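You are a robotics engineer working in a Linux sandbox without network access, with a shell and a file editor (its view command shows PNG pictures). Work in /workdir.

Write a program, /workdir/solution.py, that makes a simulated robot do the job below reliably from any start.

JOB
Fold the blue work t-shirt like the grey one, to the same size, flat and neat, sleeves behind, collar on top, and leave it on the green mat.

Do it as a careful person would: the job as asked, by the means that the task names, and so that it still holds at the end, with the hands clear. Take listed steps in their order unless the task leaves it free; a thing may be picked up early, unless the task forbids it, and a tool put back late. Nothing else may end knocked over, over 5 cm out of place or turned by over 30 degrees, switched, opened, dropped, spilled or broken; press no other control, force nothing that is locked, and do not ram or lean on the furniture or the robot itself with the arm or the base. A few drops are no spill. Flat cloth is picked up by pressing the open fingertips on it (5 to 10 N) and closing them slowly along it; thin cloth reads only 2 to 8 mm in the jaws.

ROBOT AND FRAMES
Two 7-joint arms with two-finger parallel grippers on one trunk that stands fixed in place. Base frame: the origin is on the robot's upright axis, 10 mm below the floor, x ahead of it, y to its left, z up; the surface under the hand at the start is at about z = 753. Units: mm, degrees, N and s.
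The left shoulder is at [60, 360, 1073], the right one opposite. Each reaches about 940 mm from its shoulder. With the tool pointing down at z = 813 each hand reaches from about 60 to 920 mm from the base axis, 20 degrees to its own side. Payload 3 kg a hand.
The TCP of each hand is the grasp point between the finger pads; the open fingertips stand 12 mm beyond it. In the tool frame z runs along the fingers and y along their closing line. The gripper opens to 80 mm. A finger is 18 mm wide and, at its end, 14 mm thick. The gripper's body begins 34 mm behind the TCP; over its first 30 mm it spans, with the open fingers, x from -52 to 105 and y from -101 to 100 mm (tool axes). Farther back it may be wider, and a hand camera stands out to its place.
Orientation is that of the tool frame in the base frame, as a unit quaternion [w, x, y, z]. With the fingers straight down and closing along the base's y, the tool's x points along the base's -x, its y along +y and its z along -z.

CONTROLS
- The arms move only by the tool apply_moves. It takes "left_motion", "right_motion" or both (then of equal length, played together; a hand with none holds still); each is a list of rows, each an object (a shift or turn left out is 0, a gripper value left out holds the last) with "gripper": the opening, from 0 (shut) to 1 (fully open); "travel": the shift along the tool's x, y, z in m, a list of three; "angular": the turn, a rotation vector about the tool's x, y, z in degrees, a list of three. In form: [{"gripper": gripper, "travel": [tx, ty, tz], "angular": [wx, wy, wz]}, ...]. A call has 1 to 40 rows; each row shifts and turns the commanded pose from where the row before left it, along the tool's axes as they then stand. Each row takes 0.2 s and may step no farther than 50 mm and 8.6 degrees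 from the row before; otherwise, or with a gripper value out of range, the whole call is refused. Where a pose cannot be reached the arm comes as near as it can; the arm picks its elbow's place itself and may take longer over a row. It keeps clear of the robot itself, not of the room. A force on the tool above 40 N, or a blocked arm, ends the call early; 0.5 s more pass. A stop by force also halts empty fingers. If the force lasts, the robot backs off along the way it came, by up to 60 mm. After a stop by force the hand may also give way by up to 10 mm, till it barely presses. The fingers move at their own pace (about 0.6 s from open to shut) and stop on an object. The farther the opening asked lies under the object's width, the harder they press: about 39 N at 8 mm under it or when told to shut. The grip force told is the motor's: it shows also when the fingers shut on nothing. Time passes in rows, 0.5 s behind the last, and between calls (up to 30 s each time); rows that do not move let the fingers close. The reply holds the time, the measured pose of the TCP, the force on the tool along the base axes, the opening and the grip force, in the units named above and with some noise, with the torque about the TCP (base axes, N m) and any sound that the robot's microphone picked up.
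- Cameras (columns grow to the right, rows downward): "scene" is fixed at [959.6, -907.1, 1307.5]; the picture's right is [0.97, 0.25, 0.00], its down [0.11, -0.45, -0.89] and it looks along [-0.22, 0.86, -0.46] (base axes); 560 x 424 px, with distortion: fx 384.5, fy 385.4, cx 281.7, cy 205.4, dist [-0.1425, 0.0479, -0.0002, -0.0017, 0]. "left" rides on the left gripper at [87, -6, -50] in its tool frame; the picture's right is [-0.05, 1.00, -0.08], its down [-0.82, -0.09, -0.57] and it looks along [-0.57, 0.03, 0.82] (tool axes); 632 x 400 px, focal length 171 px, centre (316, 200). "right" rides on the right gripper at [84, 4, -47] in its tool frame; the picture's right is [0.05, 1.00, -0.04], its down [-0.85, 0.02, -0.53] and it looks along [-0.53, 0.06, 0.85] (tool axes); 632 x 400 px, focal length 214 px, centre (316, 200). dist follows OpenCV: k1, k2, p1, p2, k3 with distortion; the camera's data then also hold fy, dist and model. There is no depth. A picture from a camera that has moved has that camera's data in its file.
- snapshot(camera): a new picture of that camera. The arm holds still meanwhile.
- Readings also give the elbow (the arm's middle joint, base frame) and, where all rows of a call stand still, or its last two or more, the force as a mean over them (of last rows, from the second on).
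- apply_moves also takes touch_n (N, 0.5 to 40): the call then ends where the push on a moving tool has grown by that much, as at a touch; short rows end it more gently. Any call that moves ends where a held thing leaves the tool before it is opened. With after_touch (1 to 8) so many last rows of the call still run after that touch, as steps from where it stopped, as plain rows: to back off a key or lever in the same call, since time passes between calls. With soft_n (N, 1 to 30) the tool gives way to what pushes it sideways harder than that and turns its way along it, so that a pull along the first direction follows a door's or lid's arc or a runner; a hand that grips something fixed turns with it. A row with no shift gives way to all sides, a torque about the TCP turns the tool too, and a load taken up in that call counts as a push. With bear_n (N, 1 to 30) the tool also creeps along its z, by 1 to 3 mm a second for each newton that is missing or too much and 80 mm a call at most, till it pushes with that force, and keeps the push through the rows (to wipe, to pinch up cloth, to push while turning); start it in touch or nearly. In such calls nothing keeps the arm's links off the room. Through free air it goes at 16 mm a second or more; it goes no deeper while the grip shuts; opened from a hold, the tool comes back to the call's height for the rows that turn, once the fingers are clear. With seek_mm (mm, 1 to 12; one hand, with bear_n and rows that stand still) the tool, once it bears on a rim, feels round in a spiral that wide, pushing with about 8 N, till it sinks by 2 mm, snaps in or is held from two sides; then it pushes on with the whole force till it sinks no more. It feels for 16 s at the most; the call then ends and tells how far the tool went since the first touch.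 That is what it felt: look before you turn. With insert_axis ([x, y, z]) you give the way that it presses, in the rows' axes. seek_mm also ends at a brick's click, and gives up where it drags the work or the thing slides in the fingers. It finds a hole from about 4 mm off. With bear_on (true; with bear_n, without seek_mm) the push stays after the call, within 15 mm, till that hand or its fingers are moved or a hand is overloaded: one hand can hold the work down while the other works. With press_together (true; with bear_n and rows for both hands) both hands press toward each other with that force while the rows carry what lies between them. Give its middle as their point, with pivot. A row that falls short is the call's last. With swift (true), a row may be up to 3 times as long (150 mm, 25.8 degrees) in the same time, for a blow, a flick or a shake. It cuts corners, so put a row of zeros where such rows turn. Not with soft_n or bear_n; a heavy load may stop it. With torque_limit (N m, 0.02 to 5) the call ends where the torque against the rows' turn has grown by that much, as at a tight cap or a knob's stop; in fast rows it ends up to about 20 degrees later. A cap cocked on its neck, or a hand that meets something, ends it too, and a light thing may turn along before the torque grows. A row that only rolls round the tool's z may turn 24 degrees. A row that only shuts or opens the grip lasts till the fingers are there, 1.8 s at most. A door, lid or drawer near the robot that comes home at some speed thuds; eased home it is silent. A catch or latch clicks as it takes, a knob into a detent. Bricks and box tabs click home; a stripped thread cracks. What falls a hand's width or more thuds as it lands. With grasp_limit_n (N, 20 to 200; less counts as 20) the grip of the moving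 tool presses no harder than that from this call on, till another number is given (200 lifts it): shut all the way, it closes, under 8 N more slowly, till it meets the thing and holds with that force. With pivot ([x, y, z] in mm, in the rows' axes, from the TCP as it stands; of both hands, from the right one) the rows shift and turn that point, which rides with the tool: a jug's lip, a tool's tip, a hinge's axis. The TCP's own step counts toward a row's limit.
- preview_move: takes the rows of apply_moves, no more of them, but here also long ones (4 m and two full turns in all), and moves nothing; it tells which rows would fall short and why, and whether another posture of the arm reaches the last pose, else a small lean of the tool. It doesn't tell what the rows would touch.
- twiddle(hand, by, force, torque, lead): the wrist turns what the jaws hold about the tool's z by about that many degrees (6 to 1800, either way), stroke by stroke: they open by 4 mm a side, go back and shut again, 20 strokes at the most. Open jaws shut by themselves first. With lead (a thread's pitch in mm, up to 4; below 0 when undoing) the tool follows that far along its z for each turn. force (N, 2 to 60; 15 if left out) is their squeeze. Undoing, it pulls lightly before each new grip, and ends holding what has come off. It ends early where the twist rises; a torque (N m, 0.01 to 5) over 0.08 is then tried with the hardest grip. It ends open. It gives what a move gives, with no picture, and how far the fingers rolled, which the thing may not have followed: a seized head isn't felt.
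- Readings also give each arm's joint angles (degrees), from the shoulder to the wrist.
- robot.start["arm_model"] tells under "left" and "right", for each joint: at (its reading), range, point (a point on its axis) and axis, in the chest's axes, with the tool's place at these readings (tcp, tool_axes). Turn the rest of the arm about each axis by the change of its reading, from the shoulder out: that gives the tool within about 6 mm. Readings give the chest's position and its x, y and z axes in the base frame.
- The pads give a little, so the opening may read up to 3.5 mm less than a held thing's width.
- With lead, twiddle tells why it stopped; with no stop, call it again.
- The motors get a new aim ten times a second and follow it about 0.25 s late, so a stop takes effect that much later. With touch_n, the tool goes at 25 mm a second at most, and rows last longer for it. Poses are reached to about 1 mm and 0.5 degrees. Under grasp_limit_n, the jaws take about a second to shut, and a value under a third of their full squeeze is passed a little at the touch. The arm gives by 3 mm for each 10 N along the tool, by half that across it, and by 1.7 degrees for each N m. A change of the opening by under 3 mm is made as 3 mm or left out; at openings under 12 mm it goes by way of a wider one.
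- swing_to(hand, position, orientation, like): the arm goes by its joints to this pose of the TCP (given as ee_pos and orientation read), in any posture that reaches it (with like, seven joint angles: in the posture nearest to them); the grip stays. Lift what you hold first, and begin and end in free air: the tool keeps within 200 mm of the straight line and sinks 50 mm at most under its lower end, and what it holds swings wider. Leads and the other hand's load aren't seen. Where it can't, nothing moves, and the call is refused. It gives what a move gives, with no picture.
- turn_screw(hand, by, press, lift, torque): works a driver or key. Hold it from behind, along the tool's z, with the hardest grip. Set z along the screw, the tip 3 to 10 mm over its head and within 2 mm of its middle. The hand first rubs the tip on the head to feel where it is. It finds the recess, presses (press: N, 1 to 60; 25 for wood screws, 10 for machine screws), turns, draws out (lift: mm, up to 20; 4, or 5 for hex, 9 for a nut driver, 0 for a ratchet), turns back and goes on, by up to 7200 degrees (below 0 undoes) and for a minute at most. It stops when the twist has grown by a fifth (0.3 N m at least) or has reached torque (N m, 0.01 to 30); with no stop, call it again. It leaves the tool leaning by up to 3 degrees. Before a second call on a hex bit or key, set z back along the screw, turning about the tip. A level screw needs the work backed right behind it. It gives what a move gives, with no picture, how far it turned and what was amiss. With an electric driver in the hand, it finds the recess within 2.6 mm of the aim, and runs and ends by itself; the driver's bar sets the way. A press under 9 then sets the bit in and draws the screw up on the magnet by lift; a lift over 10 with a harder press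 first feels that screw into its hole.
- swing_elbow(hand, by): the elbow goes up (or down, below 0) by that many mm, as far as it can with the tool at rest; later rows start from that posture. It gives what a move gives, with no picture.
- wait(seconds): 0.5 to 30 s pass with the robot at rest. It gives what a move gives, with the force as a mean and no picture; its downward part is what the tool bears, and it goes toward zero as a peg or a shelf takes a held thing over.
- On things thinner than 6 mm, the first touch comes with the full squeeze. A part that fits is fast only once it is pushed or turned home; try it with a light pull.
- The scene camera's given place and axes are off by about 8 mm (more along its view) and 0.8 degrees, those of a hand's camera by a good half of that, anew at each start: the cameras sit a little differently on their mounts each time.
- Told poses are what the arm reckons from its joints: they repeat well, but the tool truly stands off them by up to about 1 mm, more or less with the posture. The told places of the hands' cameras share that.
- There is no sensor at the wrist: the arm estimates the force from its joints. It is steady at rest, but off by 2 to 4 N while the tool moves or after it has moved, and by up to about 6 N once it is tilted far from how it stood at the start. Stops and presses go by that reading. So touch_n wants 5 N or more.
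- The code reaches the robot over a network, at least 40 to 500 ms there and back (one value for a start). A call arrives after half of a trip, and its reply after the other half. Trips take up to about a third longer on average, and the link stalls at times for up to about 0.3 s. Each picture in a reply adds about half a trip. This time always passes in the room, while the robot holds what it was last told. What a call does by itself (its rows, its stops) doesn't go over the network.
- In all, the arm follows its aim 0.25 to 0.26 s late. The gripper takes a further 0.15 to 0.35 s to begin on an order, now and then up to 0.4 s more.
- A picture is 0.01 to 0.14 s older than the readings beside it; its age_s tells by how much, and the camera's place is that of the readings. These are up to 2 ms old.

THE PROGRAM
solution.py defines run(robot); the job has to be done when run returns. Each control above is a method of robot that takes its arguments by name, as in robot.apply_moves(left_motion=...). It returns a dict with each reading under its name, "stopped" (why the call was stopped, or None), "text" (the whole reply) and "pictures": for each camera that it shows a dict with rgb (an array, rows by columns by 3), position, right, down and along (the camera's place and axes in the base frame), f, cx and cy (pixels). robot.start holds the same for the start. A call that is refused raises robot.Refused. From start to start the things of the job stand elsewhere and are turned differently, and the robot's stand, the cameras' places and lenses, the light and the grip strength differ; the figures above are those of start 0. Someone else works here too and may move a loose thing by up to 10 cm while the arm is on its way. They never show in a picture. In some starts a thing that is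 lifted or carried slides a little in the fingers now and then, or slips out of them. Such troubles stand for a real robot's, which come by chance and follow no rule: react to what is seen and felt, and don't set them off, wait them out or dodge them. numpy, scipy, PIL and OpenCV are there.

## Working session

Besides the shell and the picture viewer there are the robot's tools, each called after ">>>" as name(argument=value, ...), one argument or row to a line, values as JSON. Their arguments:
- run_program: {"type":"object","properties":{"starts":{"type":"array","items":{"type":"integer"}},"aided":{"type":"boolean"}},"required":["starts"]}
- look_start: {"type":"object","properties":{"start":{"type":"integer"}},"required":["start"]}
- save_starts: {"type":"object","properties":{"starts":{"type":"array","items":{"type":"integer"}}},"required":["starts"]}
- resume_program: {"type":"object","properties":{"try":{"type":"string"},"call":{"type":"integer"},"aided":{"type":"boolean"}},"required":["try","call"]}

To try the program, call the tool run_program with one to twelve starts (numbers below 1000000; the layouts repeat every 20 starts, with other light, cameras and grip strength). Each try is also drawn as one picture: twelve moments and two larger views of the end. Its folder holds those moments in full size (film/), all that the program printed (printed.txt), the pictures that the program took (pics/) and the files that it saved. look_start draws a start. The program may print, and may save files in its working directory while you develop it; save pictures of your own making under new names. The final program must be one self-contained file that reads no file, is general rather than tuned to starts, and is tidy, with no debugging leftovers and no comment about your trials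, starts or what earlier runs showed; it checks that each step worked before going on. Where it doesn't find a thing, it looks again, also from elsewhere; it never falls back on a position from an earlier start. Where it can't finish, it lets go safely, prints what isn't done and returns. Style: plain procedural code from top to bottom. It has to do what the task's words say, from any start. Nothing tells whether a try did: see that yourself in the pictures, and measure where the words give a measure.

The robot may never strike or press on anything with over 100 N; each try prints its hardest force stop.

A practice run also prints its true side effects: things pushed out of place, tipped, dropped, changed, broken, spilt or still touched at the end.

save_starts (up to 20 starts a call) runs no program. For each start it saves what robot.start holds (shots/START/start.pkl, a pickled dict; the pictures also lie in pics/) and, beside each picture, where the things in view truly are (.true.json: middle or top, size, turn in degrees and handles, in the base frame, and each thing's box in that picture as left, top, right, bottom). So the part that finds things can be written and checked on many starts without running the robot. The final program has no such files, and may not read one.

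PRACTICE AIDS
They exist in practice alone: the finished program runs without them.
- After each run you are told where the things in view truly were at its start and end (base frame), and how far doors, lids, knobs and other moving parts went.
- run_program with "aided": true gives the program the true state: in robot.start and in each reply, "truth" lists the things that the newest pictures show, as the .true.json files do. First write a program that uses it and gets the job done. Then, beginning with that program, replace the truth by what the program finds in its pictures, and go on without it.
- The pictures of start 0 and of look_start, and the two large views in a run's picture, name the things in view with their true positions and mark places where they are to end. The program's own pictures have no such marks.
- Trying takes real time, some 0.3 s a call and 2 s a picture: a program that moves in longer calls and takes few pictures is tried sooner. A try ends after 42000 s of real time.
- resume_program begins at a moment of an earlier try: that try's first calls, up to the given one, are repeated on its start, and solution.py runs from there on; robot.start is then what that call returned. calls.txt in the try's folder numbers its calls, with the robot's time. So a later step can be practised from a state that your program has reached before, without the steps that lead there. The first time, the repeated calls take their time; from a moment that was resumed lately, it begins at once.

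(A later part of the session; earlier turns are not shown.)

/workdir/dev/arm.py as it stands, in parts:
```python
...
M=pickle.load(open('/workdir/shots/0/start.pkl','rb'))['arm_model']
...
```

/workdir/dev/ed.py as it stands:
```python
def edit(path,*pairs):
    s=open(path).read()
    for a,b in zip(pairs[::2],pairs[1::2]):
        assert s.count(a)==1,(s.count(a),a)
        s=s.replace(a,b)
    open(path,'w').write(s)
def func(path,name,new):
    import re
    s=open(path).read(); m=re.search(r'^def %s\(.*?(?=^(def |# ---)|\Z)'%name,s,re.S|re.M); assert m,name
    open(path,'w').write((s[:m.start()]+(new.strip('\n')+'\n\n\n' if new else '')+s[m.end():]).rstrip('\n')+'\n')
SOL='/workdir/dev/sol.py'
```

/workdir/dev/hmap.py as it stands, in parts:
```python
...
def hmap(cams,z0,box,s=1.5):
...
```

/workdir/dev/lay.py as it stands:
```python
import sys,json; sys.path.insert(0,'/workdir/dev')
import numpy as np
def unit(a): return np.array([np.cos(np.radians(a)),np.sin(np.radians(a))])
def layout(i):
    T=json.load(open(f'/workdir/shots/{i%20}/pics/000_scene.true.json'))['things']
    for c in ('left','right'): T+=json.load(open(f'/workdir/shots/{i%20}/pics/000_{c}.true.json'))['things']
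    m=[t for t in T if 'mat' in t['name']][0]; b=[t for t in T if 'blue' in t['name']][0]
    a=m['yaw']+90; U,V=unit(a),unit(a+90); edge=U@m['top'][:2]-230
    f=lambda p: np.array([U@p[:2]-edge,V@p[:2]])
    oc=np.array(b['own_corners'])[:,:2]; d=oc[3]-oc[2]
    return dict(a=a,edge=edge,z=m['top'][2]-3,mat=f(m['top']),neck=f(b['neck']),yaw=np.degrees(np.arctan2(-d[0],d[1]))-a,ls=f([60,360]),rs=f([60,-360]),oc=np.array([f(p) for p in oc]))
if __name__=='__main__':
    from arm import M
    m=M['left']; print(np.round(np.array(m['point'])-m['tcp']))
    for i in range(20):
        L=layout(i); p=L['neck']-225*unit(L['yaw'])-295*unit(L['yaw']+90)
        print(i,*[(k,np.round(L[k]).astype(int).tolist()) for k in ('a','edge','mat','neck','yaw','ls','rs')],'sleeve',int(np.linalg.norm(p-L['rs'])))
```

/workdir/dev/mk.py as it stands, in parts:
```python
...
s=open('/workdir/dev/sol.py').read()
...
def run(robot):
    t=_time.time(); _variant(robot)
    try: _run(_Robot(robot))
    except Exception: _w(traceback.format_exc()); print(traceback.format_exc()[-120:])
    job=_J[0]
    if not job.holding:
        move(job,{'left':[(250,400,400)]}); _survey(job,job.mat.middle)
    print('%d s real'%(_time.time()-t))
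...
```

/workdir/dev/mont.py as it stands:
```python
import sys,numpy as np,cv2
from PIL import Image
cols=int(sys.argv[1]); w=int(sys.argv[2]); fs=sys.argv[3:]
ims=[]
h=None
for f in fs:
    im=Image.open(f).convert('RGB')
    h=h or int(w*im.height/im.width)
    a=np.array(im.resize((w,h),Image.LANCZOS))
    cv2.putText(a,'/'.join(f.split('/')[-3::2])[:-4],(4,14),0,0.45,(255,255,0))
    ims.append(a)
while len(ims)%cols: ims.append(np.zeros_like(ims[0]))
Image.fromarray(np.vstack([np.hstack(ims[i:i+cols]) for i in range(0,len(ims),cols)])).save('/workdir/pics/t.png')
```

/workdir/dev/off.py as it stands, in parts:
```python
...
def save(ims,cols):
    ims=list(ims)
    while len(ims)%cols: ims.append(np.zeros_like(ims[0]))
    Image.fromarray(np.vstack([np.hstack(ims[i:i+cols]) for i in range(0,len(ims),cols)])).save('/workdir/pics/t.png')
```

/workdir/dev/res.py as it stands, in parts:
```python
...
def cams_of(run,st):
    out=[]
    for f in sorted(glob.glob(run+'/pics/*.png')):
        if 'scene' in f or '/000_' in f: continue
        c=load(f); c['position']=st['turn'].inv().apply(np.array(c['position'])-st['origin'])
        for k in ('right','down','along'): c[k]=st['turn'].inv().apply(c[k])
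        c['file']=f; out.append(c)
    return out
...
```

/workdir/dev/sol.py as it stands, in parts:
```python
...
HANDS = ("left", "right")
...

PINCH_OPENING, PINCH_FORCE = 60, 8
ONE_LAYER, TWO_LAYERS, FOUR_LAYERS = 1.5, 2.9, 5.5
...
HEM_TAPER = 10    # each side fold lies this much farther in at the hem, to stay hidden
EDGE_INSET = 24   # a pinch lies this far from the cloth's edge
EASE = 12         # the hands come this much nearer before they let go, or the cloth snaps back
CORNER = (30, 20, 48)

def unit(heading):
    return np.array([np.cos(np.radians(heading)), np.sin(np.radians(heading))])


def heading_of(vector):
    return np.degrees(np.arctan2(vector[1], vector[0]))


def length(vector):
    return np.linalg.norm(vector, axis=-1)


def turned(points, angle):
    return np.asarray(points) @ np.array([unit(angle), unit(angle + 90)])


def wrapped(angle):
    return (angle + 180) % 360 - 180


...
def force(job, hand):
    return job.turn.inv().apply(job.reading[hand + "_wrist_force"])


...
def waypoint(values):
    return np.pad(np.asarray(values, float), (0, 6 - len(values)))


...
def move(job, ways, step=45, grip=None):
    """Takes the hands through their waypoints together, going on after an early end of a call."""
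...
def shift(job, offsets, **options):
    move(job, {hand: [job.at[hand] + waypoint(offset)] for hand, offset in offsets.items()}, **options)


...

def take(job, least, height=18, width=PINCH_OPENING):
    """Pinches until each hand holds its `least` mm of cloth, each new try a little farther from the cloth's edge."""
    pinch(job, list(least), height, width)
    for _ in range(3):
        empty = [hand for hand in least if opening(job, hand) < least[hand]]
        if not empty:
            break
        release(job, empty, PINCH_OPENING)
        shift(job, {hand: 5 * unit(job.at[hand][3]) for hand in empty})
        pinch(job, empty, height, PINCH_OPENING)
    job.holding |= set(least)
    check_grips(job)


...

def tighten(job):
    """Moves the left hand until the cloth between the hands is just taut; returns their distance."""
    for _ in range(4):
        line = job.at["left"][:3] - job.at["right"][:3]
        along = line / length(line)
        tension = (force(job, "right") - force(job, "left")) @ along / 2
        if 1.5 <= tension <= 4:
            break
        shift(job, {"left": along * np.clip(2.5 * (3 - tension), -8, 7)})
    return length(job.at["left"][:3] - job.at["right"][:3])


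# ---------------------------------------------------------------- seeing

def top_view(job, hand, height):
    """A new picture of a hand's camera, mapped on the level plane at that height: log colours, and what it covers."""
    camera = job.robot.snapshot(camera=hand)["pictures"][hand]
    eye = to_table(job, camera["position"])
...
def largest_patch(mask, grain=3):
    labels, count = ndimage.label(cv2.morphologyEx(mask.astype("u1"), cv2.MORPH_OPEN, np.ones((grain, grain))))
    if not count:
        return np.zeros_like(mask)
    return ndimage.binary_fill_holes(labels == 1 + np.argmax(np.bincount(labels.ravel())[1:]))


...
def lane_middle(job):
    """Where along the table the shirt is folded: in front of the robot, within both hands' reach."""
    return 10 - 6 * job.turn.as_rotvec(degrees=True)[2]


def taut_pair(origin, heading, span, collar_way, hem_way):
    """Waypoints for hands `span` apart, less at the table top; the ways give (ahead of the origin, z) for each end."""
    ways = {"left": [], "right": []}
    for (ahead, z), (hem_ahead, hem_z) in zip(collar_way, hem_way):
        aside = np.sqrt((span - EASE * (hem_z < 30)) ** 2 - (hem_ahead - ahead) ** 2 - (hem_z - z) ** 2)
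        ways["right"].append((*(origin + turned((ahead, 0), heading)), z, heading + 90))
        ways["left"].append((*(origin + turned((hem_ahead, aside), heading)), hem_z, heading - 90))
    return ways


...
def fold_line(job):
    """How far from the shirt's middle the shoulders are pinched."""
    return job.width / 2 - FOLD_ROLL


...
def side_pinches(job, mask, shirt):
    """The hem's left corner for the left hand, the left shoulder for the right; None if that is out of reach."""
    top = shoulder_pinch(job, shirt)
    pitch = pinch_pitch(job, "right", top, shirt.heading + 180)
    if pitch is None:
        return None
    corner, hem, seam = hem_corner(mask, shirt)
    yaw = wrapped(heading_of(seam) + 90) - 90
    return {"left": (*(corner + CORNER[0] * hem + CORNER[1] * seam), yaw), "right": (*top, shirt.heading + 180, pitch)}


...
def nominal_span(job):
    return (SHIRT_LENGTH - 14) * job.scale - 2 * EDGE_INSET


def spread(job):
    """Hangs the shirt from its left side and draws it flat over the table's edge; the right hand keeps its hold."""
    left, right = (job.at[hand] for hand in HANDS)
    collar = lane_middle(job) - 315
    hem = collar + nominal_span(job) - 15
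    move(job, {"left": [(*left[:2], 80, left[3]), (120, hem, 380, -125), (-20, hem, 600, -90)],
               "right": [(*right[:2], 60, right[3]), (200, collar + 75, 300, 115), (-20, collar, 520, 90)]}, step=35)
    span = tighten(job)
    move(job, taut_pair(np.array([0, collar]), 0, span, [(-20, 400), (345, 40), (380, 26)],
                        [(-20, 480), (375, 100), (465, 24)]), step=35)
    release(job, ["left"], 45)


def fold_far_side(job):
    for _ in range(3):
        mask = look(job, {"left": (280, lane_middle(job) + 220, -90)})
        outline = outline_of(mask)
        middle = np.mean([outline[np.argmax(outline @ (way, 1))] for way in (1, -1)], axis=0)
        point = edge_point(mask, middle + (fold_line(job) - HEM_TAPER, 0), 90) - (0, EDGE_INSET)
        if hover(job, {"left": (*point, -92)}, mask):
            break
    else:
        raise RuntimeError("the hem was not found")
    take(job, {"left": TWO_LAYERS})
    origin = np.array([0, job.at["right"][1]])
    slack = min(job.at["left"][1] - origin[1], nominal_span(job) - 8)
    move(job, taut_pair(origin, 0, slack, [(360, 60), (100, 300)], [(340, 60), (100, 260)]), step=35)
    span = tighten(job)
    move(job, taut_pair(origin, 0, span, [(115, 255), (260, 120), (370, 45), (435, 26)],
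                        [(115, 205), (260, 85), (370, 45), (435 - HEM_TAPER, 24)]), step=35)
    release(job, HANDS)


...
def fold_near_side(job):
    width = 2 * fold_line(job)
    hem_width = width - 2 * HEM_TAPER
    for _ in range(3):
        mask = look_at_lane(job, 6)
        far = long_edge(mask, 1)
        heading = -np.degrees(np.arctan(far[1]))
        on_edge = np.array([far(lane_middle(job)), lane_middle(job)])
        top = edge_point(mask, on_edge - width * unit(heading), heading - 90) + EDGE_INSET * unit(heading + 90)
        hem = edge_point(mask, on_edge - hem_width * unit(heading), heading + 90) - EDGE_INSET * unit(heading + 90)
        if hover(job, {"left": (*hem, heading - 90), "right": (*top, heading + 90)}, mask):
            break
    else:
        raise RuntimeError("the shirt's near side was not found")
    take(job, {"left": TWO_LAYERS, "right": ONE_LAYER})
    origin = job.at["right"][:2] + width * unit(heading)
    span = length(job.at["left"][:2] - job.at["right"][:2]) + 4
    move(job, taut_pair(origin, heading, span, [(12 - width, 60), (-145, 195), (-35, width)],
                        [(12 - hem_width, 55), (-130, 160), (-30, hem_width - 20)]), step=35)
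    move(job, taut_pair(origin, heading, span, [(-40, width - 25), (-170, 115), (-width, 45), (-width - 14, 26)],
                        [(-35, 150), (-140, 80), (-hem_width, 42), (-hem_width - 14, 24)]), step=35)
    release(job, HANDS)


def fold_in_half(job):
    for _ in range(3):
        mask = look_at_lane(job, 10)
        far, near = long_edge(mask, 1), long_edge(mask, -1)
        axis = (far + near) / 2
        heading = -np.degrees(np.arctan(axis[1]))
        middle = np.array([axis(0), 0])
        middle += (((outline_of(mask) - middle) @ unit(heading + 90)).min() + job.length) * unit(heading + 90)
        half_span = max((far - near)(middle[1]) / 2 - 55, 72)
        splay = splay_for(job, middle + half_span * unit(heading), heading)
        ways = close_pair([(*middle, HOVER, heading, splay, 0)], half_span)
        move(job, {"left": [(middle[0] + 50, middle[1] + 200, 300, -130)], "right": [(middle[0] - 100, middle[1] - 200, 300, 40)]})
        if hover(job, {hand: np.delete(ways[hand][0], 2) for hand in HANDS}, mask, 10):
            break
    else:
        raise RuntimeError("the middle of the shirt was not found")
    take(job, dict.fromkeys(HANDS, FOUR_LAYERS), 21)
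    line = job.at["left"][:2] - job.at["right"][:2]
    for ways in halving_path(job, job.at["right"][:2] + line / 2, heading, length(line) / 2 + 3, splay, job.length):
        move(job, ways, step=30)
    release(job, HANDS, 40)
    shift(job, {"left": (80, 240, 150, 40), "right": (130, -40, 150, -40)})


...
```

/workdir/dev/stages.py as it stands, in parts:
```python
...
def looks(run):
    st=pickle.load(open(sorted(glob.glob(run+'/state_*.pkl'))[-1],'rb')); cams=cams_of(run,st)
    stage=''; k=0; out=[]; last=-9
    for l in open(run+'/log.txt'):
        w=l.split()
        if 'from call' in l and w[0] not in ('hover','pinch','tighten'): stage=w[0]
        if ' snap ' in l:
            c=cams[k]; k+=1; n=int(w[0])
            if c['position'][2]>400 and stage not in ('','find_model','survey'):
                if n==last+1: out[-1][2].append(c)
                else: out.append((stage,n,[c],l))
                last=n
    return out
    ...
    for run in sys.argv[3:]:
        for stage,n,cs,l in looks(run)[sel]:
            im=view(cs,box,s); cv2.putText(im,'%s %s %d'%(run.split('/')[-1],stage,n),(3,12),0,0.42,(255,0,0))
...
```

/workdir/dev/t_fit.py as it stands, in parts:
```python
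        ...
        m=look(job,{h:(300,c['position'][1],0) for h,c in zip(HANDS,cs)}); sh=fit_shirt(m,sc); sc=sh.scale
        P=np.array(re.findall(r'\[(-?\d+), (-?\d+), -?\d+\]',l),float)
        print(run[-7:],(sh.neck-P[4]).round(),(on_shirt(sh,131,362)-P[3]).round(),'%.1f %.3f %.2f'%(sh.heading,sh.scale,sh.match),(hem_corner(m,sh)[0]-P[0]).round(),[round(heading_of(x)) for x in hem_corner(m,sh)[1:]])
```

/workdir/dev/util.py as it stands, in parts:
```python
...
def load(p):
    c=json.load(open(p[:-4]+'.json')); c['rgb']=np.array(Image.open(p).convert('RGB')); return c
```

>>> run_program(
  starts=[0,1,2,3,4,5,13,19],
  aided=true,
)

```text
start 0: the program ran to its end; ended at 219 s after 107 calls; force stops 0; side effects: wt shirt is still touched; picture: runs/027_start0/film.png
truly, at the start (base frame, mm): green mat top [629.0, -207.0, 753.0], turned -80.0 degrees; blue work t-shirt middle [614.0, 451.0, 753.0], its own corners (two of the hem, then the upper outer ends) [[423.0, 731.0, 752.0], [751.0, 367.0, 758.0], [799.0, 99.0, 751.0], [674.0, 812.0, 751.0]], the middle of its top edge [866.0, 478.0, 752.0], 75% lying open
truly, at the end (base frame, mm): green mat top [629.0, -207.0, 753.0], turned -80.0 degrees; blue work t-shirt middle [537.0, 498.0, 942.0], its own corners (two of the hem, then the upper outer ends) [[459.0, 481.0, 846.0], [505.0, 425.0, 771.0], [523.0, 553.0, 817.0], [560.0, 491.0, 854.0]], the middle of its top edge [509.0, 584.0, 805.0], 10% lying open
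, line 183, in move
    raise RuntimeError("an arm cannot follow its path")
RuntimeError: an arm cannot follow its path

op 410
2166 s real

start 1: the program ran to its end; ended at 106 s after 46 calls; force stops 0; side effects: wt shirt is still touched; picture: runs/027_start1/film.png
truly, at the start (base frame, mm): green mat top [501.0, -274.0, 750.0], turned -96.0 degrees; blue work t-shirt middle [604.0, 376.0, 751.0], its own corners (two of the hem, then the upper outer ends) [[496.0, 698.0, 749.0], [713.0, 258.0, 755.0], [686.0, -14.0, 748.0], [760.0, 706.0, 748.0]], the middle of its top edge [853.0, 333.0, 749.0], 75% lying open
truly, at the end (base frame, mm): green mat top [501.0, -274.0, 750.0], turned -96.0 degrees; blue work t-shirt middle [533.0, -61.0, 757.0], its own corners (two of the hem, then the upper outer ends) [[731.0, 298.0, 749.0], [444.0, 147.0, 766.0], [258.0, -205.0, 677.0], [518.0, -176.0, 759.0]], the middle of its top edge [538.0, -356.0, 752.0], 57% lying open; folded grey t-shirt middle [918.0, -435.0, 757.0], turned -99.0 degrees

    raise RuntimeError("the cloth slipped from the %s hand" % hand)
RuntimeError: the cloth slipped from the left hand

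1249 s real

start 2: the program ran to its end; ended at 234 s after 117 calls; force stops 0; side effects: wt shirt is still touched; picture: runs/027_start2/film.png
truly, at the start (base frame, mm): green mat top [519.0, -269.0, 739.0], turned -87.0 degrees; blue work t-shirt middle [609.0, 381.0, 739.0], its own corners (two of the hem, then the upper outer ends) [[483.0, 696.0, 738.0], [725.0, 269.0, 744.0], [713.0, -2.0, 737.0], [745.0, 720.0, 737.0]], the middle of its top edge [861.0, 353.0, 737.0], 74% lying open
truly, at the end (base frame, mm): green mat top [519.0, -269.0, 739.0], turned -87.0 degrees; blue work t-shirt middle [500.0, 421.0, 906.0], its own corners (two of the hem, then the upper outer ends) [[387.0, 387.0, 816.0], [483.0, 316.0, 737.0], [645.0, 405.0, 741.0], [471.0, 430.0, 893.0]], the middle of its top edge [468.0, 476.0, 799.0], 12% lying open
, line 183, in move
    raise RuntimeError("an arm cannot follow its path")
RuntimeError: an arm cannot follow its path

op 413
2358 s real

start 3: the program ran to its end; ended at 196 s after 109 calls; force stops 0; side effects: none; picture: runs/027_start3/film.png
truly, at the start (base frame, mm): green mat top [622.0, -221.0, 750.0], turned -77.0 degrees; blue work t-shirt middle [518.0, 462.0, 750.0], its own corners (two of the hem, then the upper outer ends) [[316.0, 734.0, 749.0], [658.0, 383.0, 755.0], [717.0, 117.0, 748.0], [564.0, 824.0, 748.0]], the middle of its top edge [768.0, 498.0, 748.0], 75% lying open
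truly, at the end (base frame, mm): green mat top [622.0, -221.0, 750.0], turned -77.0 degrees; blue work t-shirt middle [595.0, -213.0, 765.0], its own corners (two of the hem, then the upper outer ends) [[719.0, -33.0, 761.0], [718.0, -288.0, 754.0], [706.0, -195.0, 754.0], [643.0, -221.0, 767.0]], the middle of its top edge [765.0, -174.0, 751.0], 28% lying open
top 46
1877 s real

start 4: the program ran to its end; ended at 206 s after 119 calls; force stops 1, the hardest at 50 N; side effects: none; picture: runs/027_start4/film.png
truly, at the start (base frame, mm): green mat top [475.0, -225.0, 752.0], turned -90.0 degrees; blue work t-shirt middle [582.0, 461.0, 752.0], its own corners (two of the hem, then the upper outer ends) [[385.0, 737.0, 751.0], [721.0, 380.0, 757.0], [775.0, 113.0, 750.0], [634.0, 823.0, 750.0]], the middle of its top edge [833.0, 493.0, 750.0], 75% lying open; folded grey t-shirt middle [917.0, -293.0, 759.0], turned -93.0 degrees
truly, at the end (base frame, mm): green mat top [475.0, -225.0, 752.0], turned -90.0 degrees; blue work t-shirt middle [470.0, -226.0, 767.0], its own corners (two of the hem, then the upper outer ends) [[615.0, -169.0, 758.0], [564.0, -357.0, 759.0], [617.0, -336.0, 753.0], [582.0, -203.0, 768.0]], the middle of its top edge [632.0, -156.0, 768.0], 30% lying open
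top 48
2019 s real

start 5: the program ran to its end; ended at 195 s after 111 calls; force stops 0; side effects: none; picture: runs/027_start5/film.png
truly, at the start (base frame, mm): green mat top [595.0, -70.0, 741.0], turned -75.0 degrees; blue work t-shirt middle [506.0, 561.0, 742.0], its own corners (two of the hem, then the upper outer ends) [[301.0, 831.0, 740.0], [647.0, 484.0, 746.0], [709.0, 218.0, 739.0], [548.0, 924.0, 739.0]], the middle of its top edge [756.0, 600.0, 740.0], 75% lying open
truly, at the end (base frame, mm): green mat top [595.0, -70.0, 741.0], turned -75.0 degrees; blue work t-shirt middle [636.0, 33.0, 753.0], its own corners (two of the hem, then the upper outer ends) [[627.0, 417.0, 753.0], [382.0, 318.0, 742.0], [692.0, -164.0, 749.0], [612.0, -115.0, 746.0]], the middle of its top edge [707.0, -252.0, 743.0], 51% lying open
alf
    raise RuntimeError("the middle of the shirt was not found")
RuntimeError: the middle of the shirt was not found

top 44
1605 s real

start 13: the program ran to its end; ended at 186 s after 106 calls; force stops 1, the hardest at 49 N; side effects: wt shirt is still touched; picture: runs/027_start13/film.png
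truly, at the start (base frame, mm): green mat top [574.0, -372.0, 737.0], turned -90.0 degrees; blue work t-shirt middle [634.0, 320.0, 738.0], its own corners (two of the hem, then the upper outer ends) [[473.0, 618.0, 736.0], [762.0, 222.0, 742.0], [782.0, -50.0, 735.0], [731.0, 672.0, 735.0]], the middle of its top edge [888.0, 321.0, 736.0], 75% lying open
truly, at the end (base frame, mm): green mat top [574.0, -372.0, 737.0], turned -90.0 degrees; blue work t-shirt middle [591.0, -337.0, 770.0], its own corners (two of the hem, then the upper outer ends) [[734.0, -313.0, 744.0], [682.0, -422.0, 741.0], [678.0, -350.0, 760.0], [655.0, -382.0, 746.0]], the middle of its top edge [770.0, -315.0, 754.0], 24% lying open
, line 183, in move
    raise RuntimeError("an arm cannot follow its path")
RuntimeError: an arm cannot follow its path

2020 s real

start 19: the program ran to its end; ended at 242 s after 107 calls; force stops 0; side effects: none; picture: runs/027_start19/film.png
truly, at the start (base frame, mm): green mat top [429.0, -473.0, 734.0], turned -101.0 degrees; blue work t-shirt middle [623.0, 182.0, 735.0], its own corners (two of the hem, then the upper outer ends) [[554.0, 514.0, 733.0], [718.0, 52.0, 739.0], [659.0, -215.0, 732.0], [817.0, 492.0, 732.0]], the middle of its top edge [866.0, 110.0, 733.0], 75% lying open
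truly, at the end (base frame, mm): green mat top [429.0, -473.0, 734.0], turned -101.0 degrees; blue work t-shirt middle [412.0, -413.0, 748.0], its own corners (two of the hem, then the upper outer ends) [[575.0, -398.0, 738.0], [471.0, -555.0, 744.0], [476.0, -482.0, 739.0], [570.0, -385.0, 748.0]], the middle of its top edge [584.0, -447.0, 736.0], 30% lying open
top 43
2123 s real
```

```bash
cd /workdir && sed -i "s/if 'from call' in l and w\[0\] not in ('hover','pinch','tighten'): stage=w\[0\]/if 'from call' in l and w[0] not in ('hover','pinch','tighten'): stage=w[0]/; s/for stage,n,cs,l in looks(run)\[sel\]:/for stage,n,cs,l in [x for x in looks(run) if x[0].startswith('fold')][sel]:/" dev/stages.py && python3 dev/stages.py 3 :3 runs/027_start{0,1,2,3} && cp pics/t.png pics/t2.png && python3 dev/stages.py 3 :3 runs/027_start{4,5,13,19}; python3 -c "
from PIL import Image
a,b=Image.open('pics/t2.png'),Image.open('pics/t.png')
c=Image.new('RGB',(a.width*2,a.height)); c.paste(a,(0,0)); c.paste(b,(a.width,0)); c.resize((2000,c.height*2000//c.width),Image.LANCZOS).save('pics/t.png')"
for s in 0 13; do echo "## $s"; sed -n '/^fold_in_half/,$p' runs/027_start$s/log.txt | grep -v snap | cut -c1-330 | head -24; done; echo "## 1"; sed -n '/^spread/,$p' runs/027_start1/log.txt | cut -c1-200 | head -24
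```

```text
## 0
fold_in_half from call 73
  74 t=157.4 l[260, 101, 489] F[1, -1, -1] w79.6 r[258, -259, 490] F[0, -1, -1] w79.6
  77 t=162.0 l[319, 134, 300] F[1, -1, -1] w79.6 r[170, -266, 300] F[0, 1, -1] w79.6
hover from call 77
  78 t=165.6 l[341, -64, 100] F[2, -2, -1] w59.6 r[198, -67, 101] F[0, 1, 1] w59.6
 -> hover True {'left': [334.0, -53.0, 100.0, -179.0, 8.0, 0.0], 'right': [200.0, -67.0, 100.0, 1.0, 13.0, 0.0]} {'left': [342.0, -65.0, -179.0, 8.0, 0.0], 'right': [198.0, -67.0, 1.0, 13.0]}
pinch from call 80
  81 t=169.6 l[333, -53, 22] F[0, -3, 3] w59.6 r[200, -68, 21] F[-1, 2, 3] w59.2
  82 t=171.1 l[333, -53, 21] F[2, -2, 7] w59.6 r[200, -67, 20] F[-2, 1, 7] w59.6
  83 t=174.4 l[333, -54, 18] F[0, -1, 9] w3.6 r[201, -68, 18] F[-1, -1, 9] w3.2
 -> pinch None  
  84 t=177.4 l[334, -53, 20] F[-1, 0, 2] w60.0 r[201, -67, 20] F[1, 2, 3] w59.6
  85 t=179.1 l[332, -54, 84] F[0, -2, -1] w60.0 r[199, -68, 85] F[0, 0, 0] w60.0
  86 t=180.8 l[329, -52, 91] F[0, -1, 0] w60.0 r[205, -68, 90] F[-1, 0, 0] w60.0
pinch from call 86
  87 t=182.2 l[328, -53, 22] F[1, -1, 1] w60.0 r[205, -66, 22] F[0, 0, 2] w60.0
  88 t=183.7 l[328, -53, 20] F[1, -2, 7] w60.0 r[205, -66, 20] F[-1, -1, 6] w60.0
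  89 t=192.3 l[328, -54, 18] F[0, -3, 8] w8.8 r[207, -67, 17] F[0, -2, 8] w3.2
 -> pinch None  
  90 t=194.9 r[207, -65, 20] F[0, 4, 6] w59.2
  91 t=195.9 r[206, -64, 20] F[0, 1, 3] w59.6 stopped in row 1 (left hand): the arm was blocked (arm near the other arm); the commanded pose is now the measured one
  92 t=197.0 r[206, -65, 22] F[0, 0, 1] w59.6 right hand out of reach, approached as far as the arm can: row 1 (row 1: the arm would meet the other arm; short by 44.0 mm and 0.0 degrees)
  93 t=198.0 r[206, -65, 23] F[0, 0, 1] w59.6 right hand out of reach, approached as far as the arm can: row 1 (row 1: the arm would meet the other arm; short by 34.0 mm and 0.0 degrees)
  94 t=199.1 r[206, -65, 23] F[0, 0, 1] w59.6 right hand out of reach, approached as far as the arm can: row 1 (row 1: the arm would meet the other arm; short by 34.0 mm and 0.0 degrees)
## 13
fold_in_half from call 82
  83 t=146.6 l[261, 161, 490] F[-2, -1, 1] w80.0 r[260, -198, 490] F[-1, 0, 1] w80.0
  86 t=149.2 l[342, 186, 300] F[-2, 2, 0] w80.0 r[192, -214, 300] F[-1, 0, 2] w80.0
hover from call 86
  87 t=152.0 l[365, -13, 99] F[-2, 1, 0] w60.2 r[219, -16, 99] F[0, 0, 2] w60.2
 -> hover True {'left': [367.0, -15.0, 100.0, -180.0, 5.0, 0.0], 'right': [237.0, -14.0, 100.0, 0.0, 21.0, 0.0]} {'left': [365.0, -13.0, -180.0, 5.0, 0.0], 'right': [221.0, -14.0, 0.0, 21.0]}
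pinch from call 89
  90 t=154.3 l[366, -16, 22] F[-1, 3, 1] w60.2 r[237, -15, 21] F[-2, -1, 2] w60.2
  91 t=155.6 l[366, -15, 16] F[-1, 1, 2] w60.2 r[238, -14, 19] F[-3, -1, 5] w59.8
  92 t=156.8 l[366, -16, 15] F[0, 2, 7] w60.2 r[238, -14, 19] F[-4, -1, 7] w59.8
  93 t=159.7 l[366, -16, 15] F[-2, 1, 7] w5.4 r[239, -13, 19] F[-1, 0, 8] w7.0
 -> pinch None  
  94 t=162.2 l[366, -16, 16] F[0, 1, 2] w59.5
  95 t=163.4 l[366, -14, 85] F[-1, 1, 0] w59.8
  96 t=164.3 l[362, -15, 91] F[0, 2, 1] w59.8
pinch from call 96
  97 t=166.0 l[362, -16, 21] F[0, 1, 2] w59.8
  98 t=167.4 l[362, -16, 16] F[-1, 2, 4] w59.8
  99 t=169.8 l[362, -16, 16] F[-1, 2, 8] w5.8
 -> pinch None  
  100 t=177.2 l[404, -268, 384] F[-2, 2, 1] w4.5 r[403, -397, 388] F[-1, 0, 1] w6.7
  101 t=181.0 l[224, -267, 190] F[0, 2, 1] w4.5 r[208, -399, 176] F[-1, -1, 1] w6.7 left hand out of reach, approached as far as the arm can: row 14 (row 14: the arm would meet the other arm; short by 22.0 mm and 3.0 degrees)
  102 t=182.0 l[202, -267, 170] F[0, 2, 0] w4.2 r[186, -399, 156] F[0, 0, 1] w6.7 left hand out of reach, approached as far as the arm can: row 2 (row 2: the arm would meet the other arm; short by 19.0 mm and 2.0 degrees)
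  103 t=183.1 l[193, -267, 163] F[-2, 1, -1] w4.2 r[175, -398, 146] F[0, 0, 2] w6.7 left hand out of reach, approached as far as the arm can: row 1 (row 1: the arm would meet the other arm; short by 14.0 mm and 1.0 degrees)
## 1
spread from call 30
  31 t=74.0 l[-20, 297, 597] F[1, 0, 0] w4.6 r[-20, -272, 514] F[-1, 0, 0] w2.9
tighten from call 31
  32 t=75.1 l[-20, 308, 601] F[1, -3, -2] w4.6 r[-20, -272, 514] F[-1, 0, -2] w2.9
  33 t=76.1 l[-20, 313, 602] F[0, -2, -1] w4.6 r[-20, -272, 514] F[-1, 0, -1] w2.9
  34 t=77.2 l[-20, 317, 603] F[-1, -2, -2] w4.6 r[-20, -272, 514] F[0, 0, -1] w2.9
  35 t=78.2 l[-20, 322, 603] F[1, -2, -1] w4.6 r[-20, -272, 514] F[0, 1, -1] w2.9
 -> tighten 598.5802668826856  
  36 t=83.8 l[463, 309, 24] F[-2, -1, 2] w4.6 r[380, -271, 27] F[-2, 0, 0] w2.9
  37 t=85.3 l[463, 310, 22] F[1, 0, -1] w44.7 r[380, -271, 27] F[-1, 0, -1] w2.9
  38 t=86.7 l[465, 310, 94] F[-1, 1, 0] w44.7 r[380, -271, 27] F[-1, 0, -1] w2.9
fold_far_side from call 38
  39 t=89.6 l[279, 264, 488] F[0, 0, 0] w44.7 r[381, -271, 27] F[-1, 0, 0] w2.9
  40 snap left TRUTH corners [[426, 354, 1], [122, 192, 18], [-31, -178, -71], [229, -123, 13]] neck [266, -300, 4] top 39
hover from call 40
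  41 t=93.3 l[395, 272, 100] F[0, 1, -1] w59.7 r[380, -271, 26] F[-2, 0, 1] w2.9
  42 snap left TRUTH corners [[426, 354, 1], [122, 192, 18], [-31, -178, -71], [229, -123, 13]] neck [266, -300, 4] top 39
 -> hover True {'left': [391.0, 274.0, 100.0, -92.0, 0.0, 0.0], 'right': [380.0, -270.0, 26.0, 90.0, 0.0, 0.0]} {'left': [395.0, 272.0, -92.0]}
pinch from call 42
  43 t=95.3 l[391, 273, 20] F[-1, 1, 4] w59.7 r[380, -271, 27] F[-2, -1, 0] w2.9
  44 t=96.7 l[392, 273, 19] F[-2, -1, 8] w59.4 r[380, -271, 27] F[-2, -1, 0] w2.9
  45 t=104.1 l[393, 273, 19] F[1, 0, 9] w7.5 r[380, -271, 27] F[-2, -1, 0] w2.9
 -> pinch None  
  46 t=105.8 l[316, 274, 75] F[0, -1, -1] w0.0 r[336, -270, 83] F[1, 1, -1] w2.9 stopped in row 4 (left hand): the held thing left the tool; the commanded pose is now the measured one
```

View /workdir/pics/t.png

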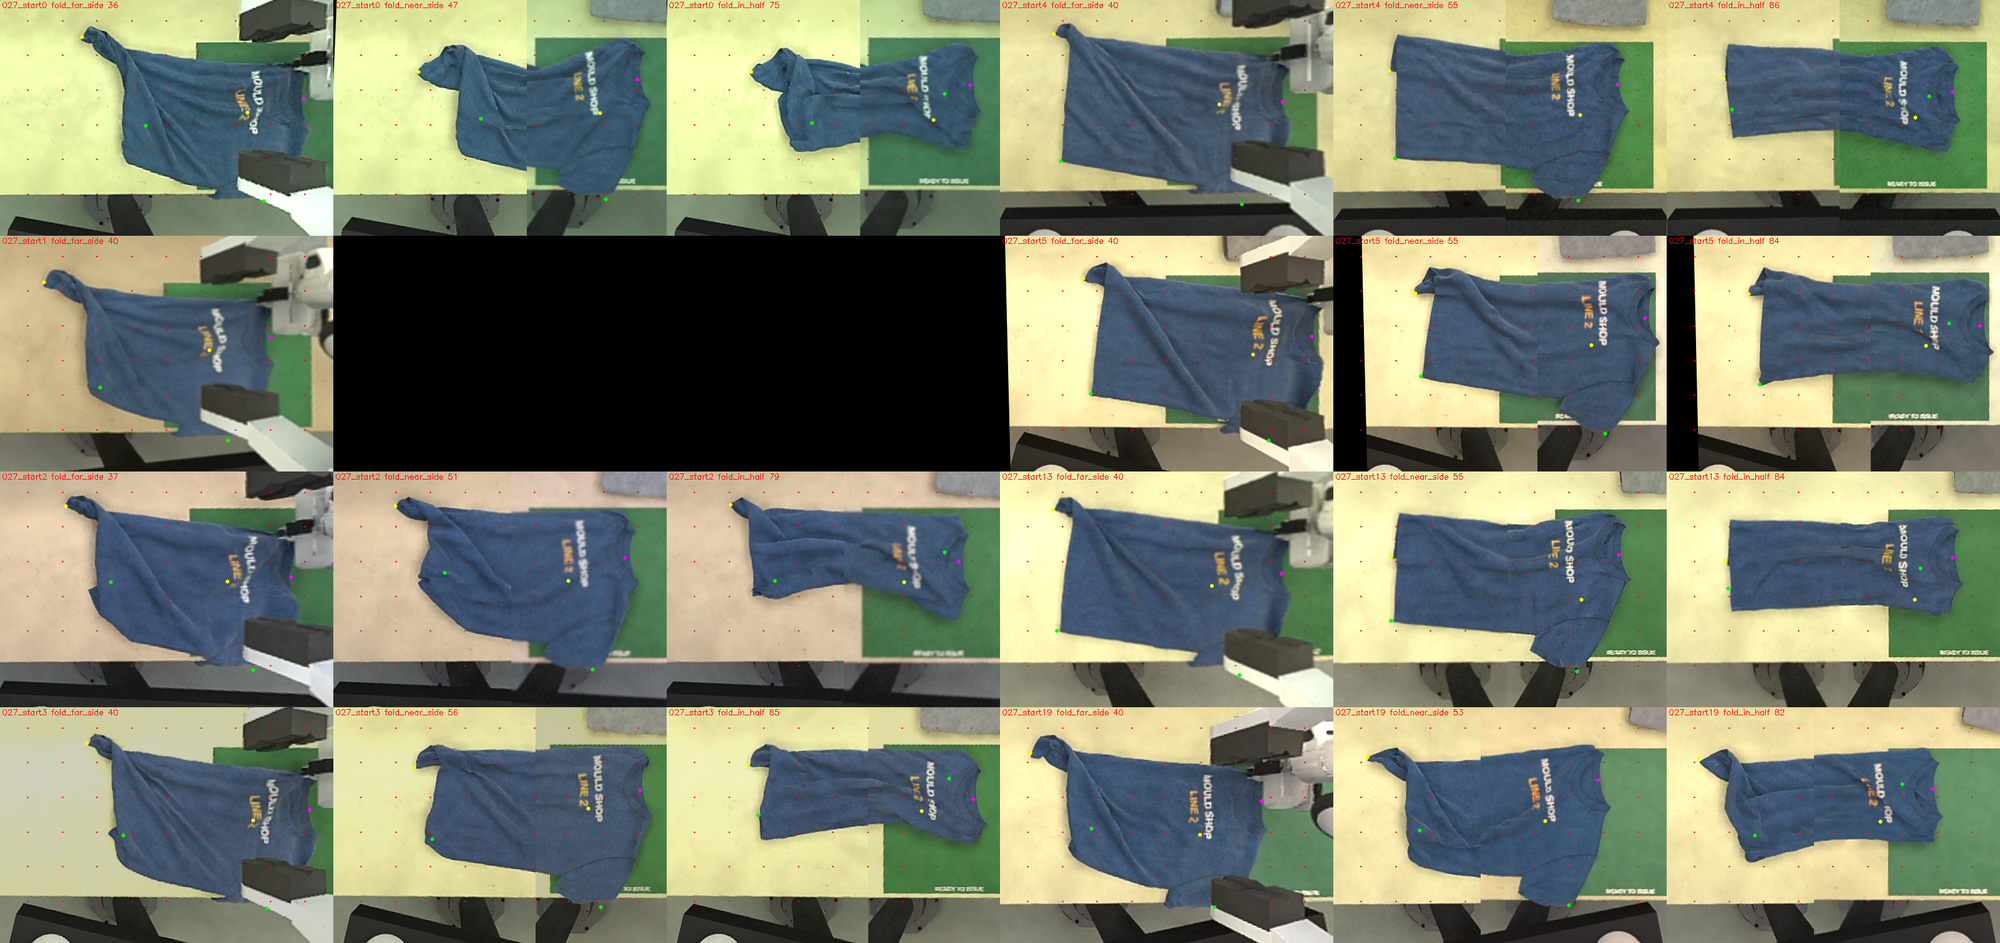

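```bash
cd /workdir && cat > dev/strip.py <<'E'
from res import *
import re
def strip(run,s):
    st,c=pickle.load(open(s,'rb')); cams=cams_of(run,st); L=[l for l in open(run+'/log.txt') if ' snap ' in l]
    k=sum(int(l.split()[0])<=int(s[-7:-4]) for l in L); cs=cams[k:k+10]; T=np.array(re.findall(r'\[(-?\d+), (-?\d+), -?\d+\]',L[k]),float)
    parts=[hmap(cs[i::2],0,(c[0]-195,c[0]+195,c[1]-390*i,c[1]+390*(1-i))) for i in (0,1)]
    ms=[];ims=[]
    for H,im in parts:
        l=np.log(cv2.GaussianBlur(im.astype('f4'),(0,0),0.8)+6); b=l@[-1,-1,2]; m=sol.largest_patch(b>np.percentile(b,85)-0.4); ms.append(m); ims.append(np.clip(im*(85/im[m].mean()),0,255).astype('u1'))
    m=np.hstack(ms); im=np.hstack(ims); H=np.hstack([p[0] for p in parts])
    col=np.ascontiguousarray(cv2.applyColorMap(np.clip(H*6*m,0,255).astype('u1'),cv2.COLORMAP_JET)[...,::-1])
    px=lambda p:(int((c[1]+390-p[1])/1.5),int((c[0]+195-p[0])/1.5))
    ed=[]
    for d in (60,200,340,480,600):
        j=min(max(px(T[4]+(0,d))[0],0),m.shape[1]-1); i=np.flatnonzero(m[:,j])
        if len(i): ed.append('%d+%d'%(c[0]+195-1.5*i[0]-T[4][0],T[4][0]-(c[0]+195-1.5*i[-1])))
    print(run.split('/')[-1],ed,'len',int(m.any(0).sum()*1.5),L[k].split()[-1])
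    for a in range(15,255,22):
        for b in range(15,515,25):
            if m[a,b]: cv2.putText(col,'%d'%H[a,b],(b-7,a+4),0,0.33,(0,0,0))
    for i,p in enumerate(T): cv2.circle(im,px(p),3,[(255,255,0),(0,255,0),(0,255,0),(255,255,0),(255,0,255)][i],-1)
    cv2.putText(im,run.split('/')[-1],(3,12),0,0.42,(255,0,0))
    return np.vstack([im,col])
P=[strip(run,s) for run in sys.argv[1:] for s in sorted(glob.glob(run+'/strip_*.pkl'))]
n=min(3,len(P)) if len(P)!=4 else 2
while len(P)%n: P.append(0*P[0])
Image.fromarray(np.vstack([np.hstack(P[i:i+n]) for i in range(0,len(P),n)])).save('/workdir/pics/t.png')
E
python3 dev/strip.py runs/027_start{3,4,13}; cp pics/t.png pics/t2.png; python3 dev/res.py runs/027_start{3,4,19};  python3 -c "
from PIL import Image
a,b=Image.open('pics/t2.png'),Image.open('pics/t.png')
c=Image.new('RGB',(a.width,a.height+400)); c.paste(a,(0,0)); c.paste(b,(0,a.height)); c.save('pics/t.png')"; sed -n '/^fold_in_half/,$p' runs/027_start5/log.txt | grep "hover [TF]" | cut -c1-250; grep -h "stopped" runs/027_start{4,13}/log.txt | cut -c1-200; python3 -c "
import sys; sys.path.insert(0,'dev')
from arm import M; print(M['left']['range'],M['right']['range'])"
```

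```text
027_start3 ['137+115', '132+62', '134+76', '122+95', '153+115'] len 676 45
027_start4 ['129+165', '103+129', '120+106', '123+114', '130+124'] len 673 37
027_start13 ['113+152', '96+133', '95+124', '105+142', '102+146'] len 675 44
027_start3 303x372 fill 0.80 h50 42 h95 52
027_start4 339x372 fill 0.78 h50 30 h95 44
027_start19 315x379 fill 0.79 h50 32 h95 42
 -> hover False {'left': [373.0, -97.0, 100.0, -180.0, 8.0, 0.0], 'right': [217.0, -96.0, 100.0, -0.0, 12.0, 0.0]} {'left': [373.0, -97.0, -180.0, 8.0, 0.0], 'right': [217.0, -96.0, -0.0, 12.0]}
 -> hover False {'left': [373.0, -95.0, 100.0, -180.0, 8.0, 0.0], 'right': [217.0, -94.0, 100.0, -0.0, 12.0, 0.0]} {'left': [373.0, -95.0, -180.0, 8.0, 0.0], 'right': [217.0, -94.0, -0.0, 12.0]}
 -> hover False {'left': [373.0, -95.0, 100.0, -180.0, 8.0, 0.0], 'right': [217.0, -94.0, 100.0, -0.0, 12.0, 0.0]} {'left': [373.0, -95.0, -180.0, 8.0, 0.0], 'right': [217.0, -94.0, -0.0, 12.0]}
  64 t=119.7 l[200, 272, 16] F[-1, 2, 4] w17.5 r[153, -303, 18] F[2, -1, 1] w16.4 stopped in row 3 (right hand): the force on the tool passed its limit at 50 N (the readings are from after the stop); 
  61 t=114.8 l[194, 274, 15] F[0, 2, 3] w59.8 r[168, -312, 19] F[-1, 0, 2] w59.8 stopped in row 3 (right hand): the force on the tool passed its limit at 49 N (the readings are from after the stop); t
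[[-164.0, 164.0], [-99.0, 99.0], [-164.0, 164.0], [6.0, 174.0], [-164.0, 164.0], [-33.0, 179.0], [-209.0, 119.0]] [[-164.0, 164.0], [-99.0, 99.0], [-164.0, 164.0], [6.0, 174.0], [-164.0, 164.0], [-33.0, 179.0], [-209.0, 119.0]]
```

View /workdir/pics/t.png

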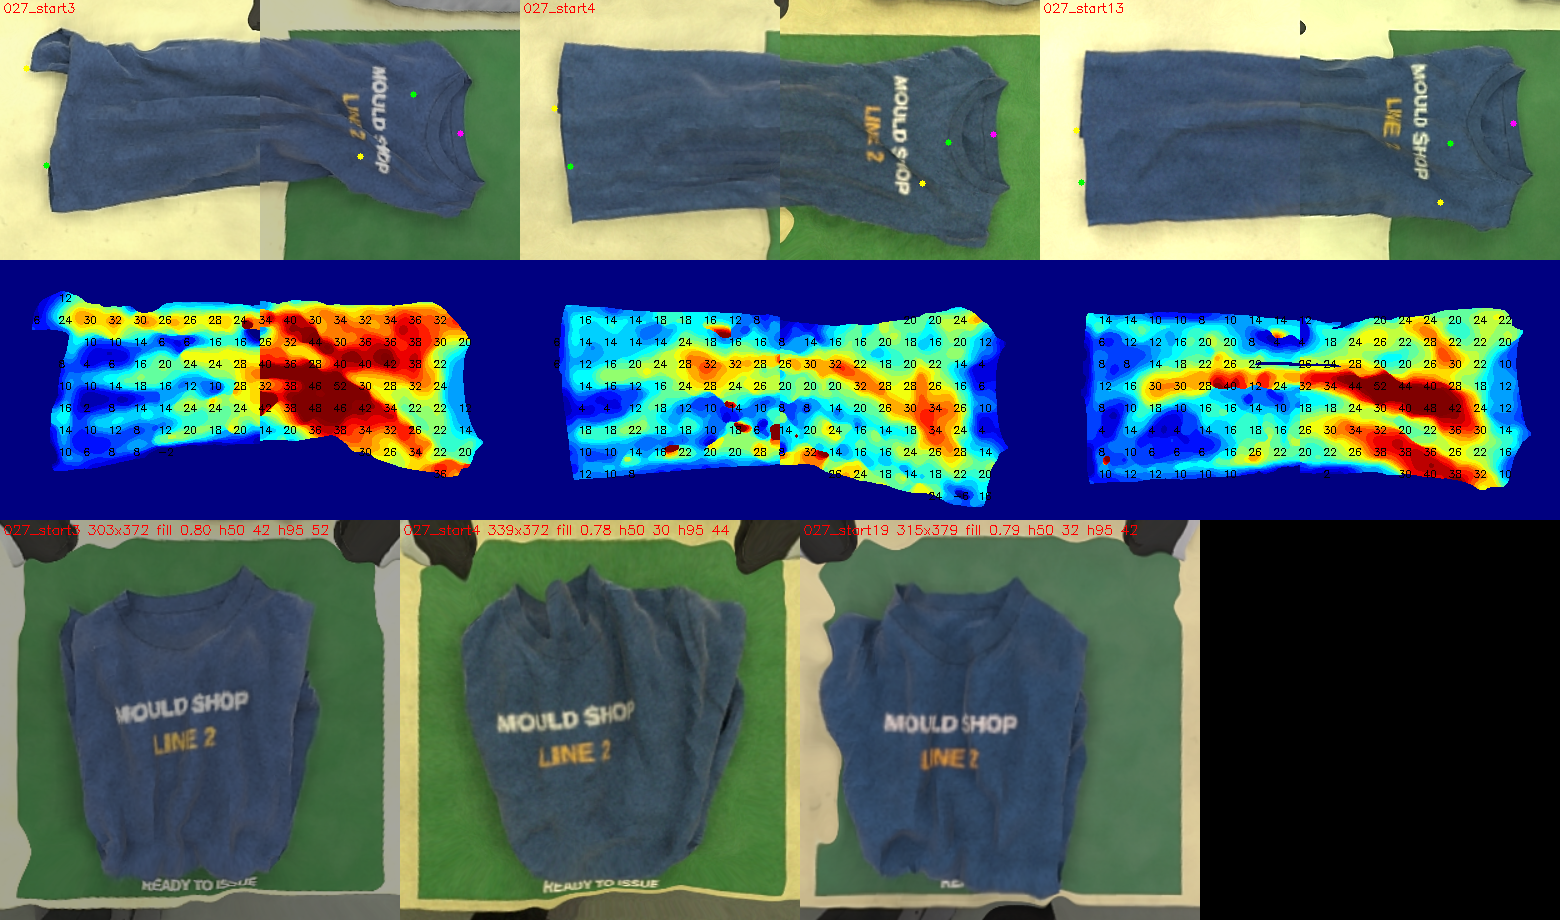

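```bash
cd /workdir/dev && python3 - <<'E'
from ed import *
edit(SOL,'EASE = 12 ','EASE = 20 ','CORNER = (30, 20, 48)','CORNER = (20, 31, 52, 30)\nTENSION = 8\nDRAW = 30\nHALF = (55, 4)','PINCH_OPENING, PINCH_FORCE = 60, 8','PINCH_OPENING, PINCH_FORCE = 60, 7',
'    yaw = wrapped(heading_of(seam) + 90) - 90\n','    yaw = wrapped(heading_of(seam) + 90) + CORNER[3]\n')
func(SOL,'tighten','''
def tighten(job):
    """Parts the hands until the cloth between them is taut; returns their distance."""
    for _ in range(6):
        line = job.at["left"][:3] - job.at["right"][:3]
        along = line / length(line)
        lack = TENSION - (force(job, "right") - force(job, "left")) @ along / 2
        if abs(lack) < 1.5:
            break
        shift(job, {"left": along * np.clip(2.2 * lack, -10, 12)})
    return length(job.at["left"][:3] - job.at["right"][:3])


def slacken(job):
    along = unit(heading_of(job.at["left"] - job.at["right"]))
    shift(job, {"left": -along * EASE / 2, "right": along * EASE / 2})
''')
func(SOL,'taut_pair','''
def taut_pair(origin, heading, span, collar_way, hem_way, hem_yaw=-90):
    """Waypoints for hands `span` apart along the table; the ways give (ahead of the origin, z) for each end."""
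    ways = {"left": [], "right": []}
    for (ahead, z), (hem_ahead, hem_z) in zip(collar_way, hem_way):
        aside = np.sqrt(span ** 2 - (hem_ahead - ahead) ** 2 - (hem_z - z) ** 2)
        ways["right"].append((*(origin + turned((ahead, 0), heading)), z, heading + 90))
        ways["left"].append((*(origin + turned((hem_ahead, aside), heading)), hem_z, heading + hem_yaw))
    return ways
''')
edit(SOL,'''    hem = collar + nominal_span(job) - 15
    move(job, {"left": [(*left[:2], 80, left[3]), (120, hem, 380, -125), (-20, hem, 600, -90)],''','''    hem = collar + nominal_span(job) - 20
    move(job, {"left": [(*left[:2], 80, left[3]), (120, hem, 380, -130), (-20, hem, 600, -205)],''',
'''                        [(-20, 480), (375, 100), (465, 24)]), step=35)
''','''                        [(-20, 480), (375, 100), (475, 24)], -200), step=35)
    slacken(job)
''','''(435 - HEM_TAPER, 24)]), step=35)
''','''(435 - HEM_TAPER, 24)]), step=35)
    slacken(job)
''','''    origin = np.array([0, job.at["right"][1]])
    slack = min(job.at["left"][1] - origin[1], nominal_span(job) - 8)
''','''    origin = np.array([0, lane_middle(job) - 320])
    slack = min(job.at["left"][1] - job.at["right"][1] + 8, nominal_span(job))
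''','''    width = 2 * fold_line(job)
''','''    width = 2 * fold_line(job) - 6
''','''job.at["right"][:2]) + 4
    move(job, taut_pair(origin, heading, span, [(12 - width, 60), (-145, 195), (-35, width)],
                        [(12 - hem_width, 55), (-130, 160), (-30, hem_width - 20)]), step=35)
    move(job, taut_pair(origin, heading, span, [(-40, width - 25), (-170, 115), (-width, 45), (-width - 14, 26)],
                        [(-35, 150), (-140, 80), (-hem_width, 42), (-hem_width - 14, 24)]), step=35)
''','''job.at["right"][:2]) + 8
    move(job, taut_pair(origin, heading, span, [(12 - width, 60), (-140, 190), (-40, width - 5)],
                        [(12 - hem_width, 55), (-130, 160), (-35, hem_width - 20)]), step=35)
    span = tighten(job)
    move(job, taut_pair(origin, heading, span, [(-45, width - 28), (-175, 112), (-width - DRAW / 3, 48), (-width - DRAW, 26)],
                        [(-40, 150), (-145, 80), (-hem_width - DRAW / 3, 44), (-hem_width - DRAW, 24)]), step=35)
    slacken(job)
''','''(middle[1]) / 2 - 55, 72)''','''(middle[1]) / 2 - HALF[0], 74)''','length(line) / 2 + 3, splay','length(line) / 2 + HALF[1], splay',
'''    take(job, dict.fromkeys(HANDS, FOUR_LAYERS), 21)
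''','''    job.at = {hand: waypoint(ways[hand][0]) for hand in HANDS}
    take(job, dict.fromkeys(HANDS, FOUR_LAYERS), 21, inward=0)
''','def take(job, least, height=18, width=PINCH_OPENING):','def take(job, least, height=18, width=PINCH_OPENING, inward=5):','{hand: 5 * unit','{hand: inward * unit')
E
python3 kin.py; cd ..; ls runs/027_start5/pics/*.png | tail -18 | head -6 | xargs -n1 basename | xargs; python3 dev/mont.py 2 632 $(ls runs/027_start5/pics/*.png | tail -7 | head -2)
```

```text
0 drag l [  40 -333]; drag r [  40 -393]
1 drag r [ 120 -260]
2 drag r [ 100 -335]
3 drag r [ 120 -535]
4 drag r [ 100 -245]
5 drag l [  40 -361]
6 drag r [  80 -418]
7 drag r [ 100 -327]
8 drag r [ 120 -258]
9 drag r [ 100 -433]
10 drag l [  40 -290]; drag r [  60 -370]
11 drag r [ 120 -263]
12 drag r [ 140 -279]
13 drag r [ 100 -432]
14 drag r [ 100 -262]
15 drag r [ 120 -390]
16 drag r [  80 -474]
17 drag l [  40 -358]
18 drag r [ 100 -362]
19 drag r [ 140 -242]; spread:627<<module>:60 [e1 g429 l0]
098_left.png 099_right.png 102_left.png 103_right.png 105_left.png 106_right.png
```

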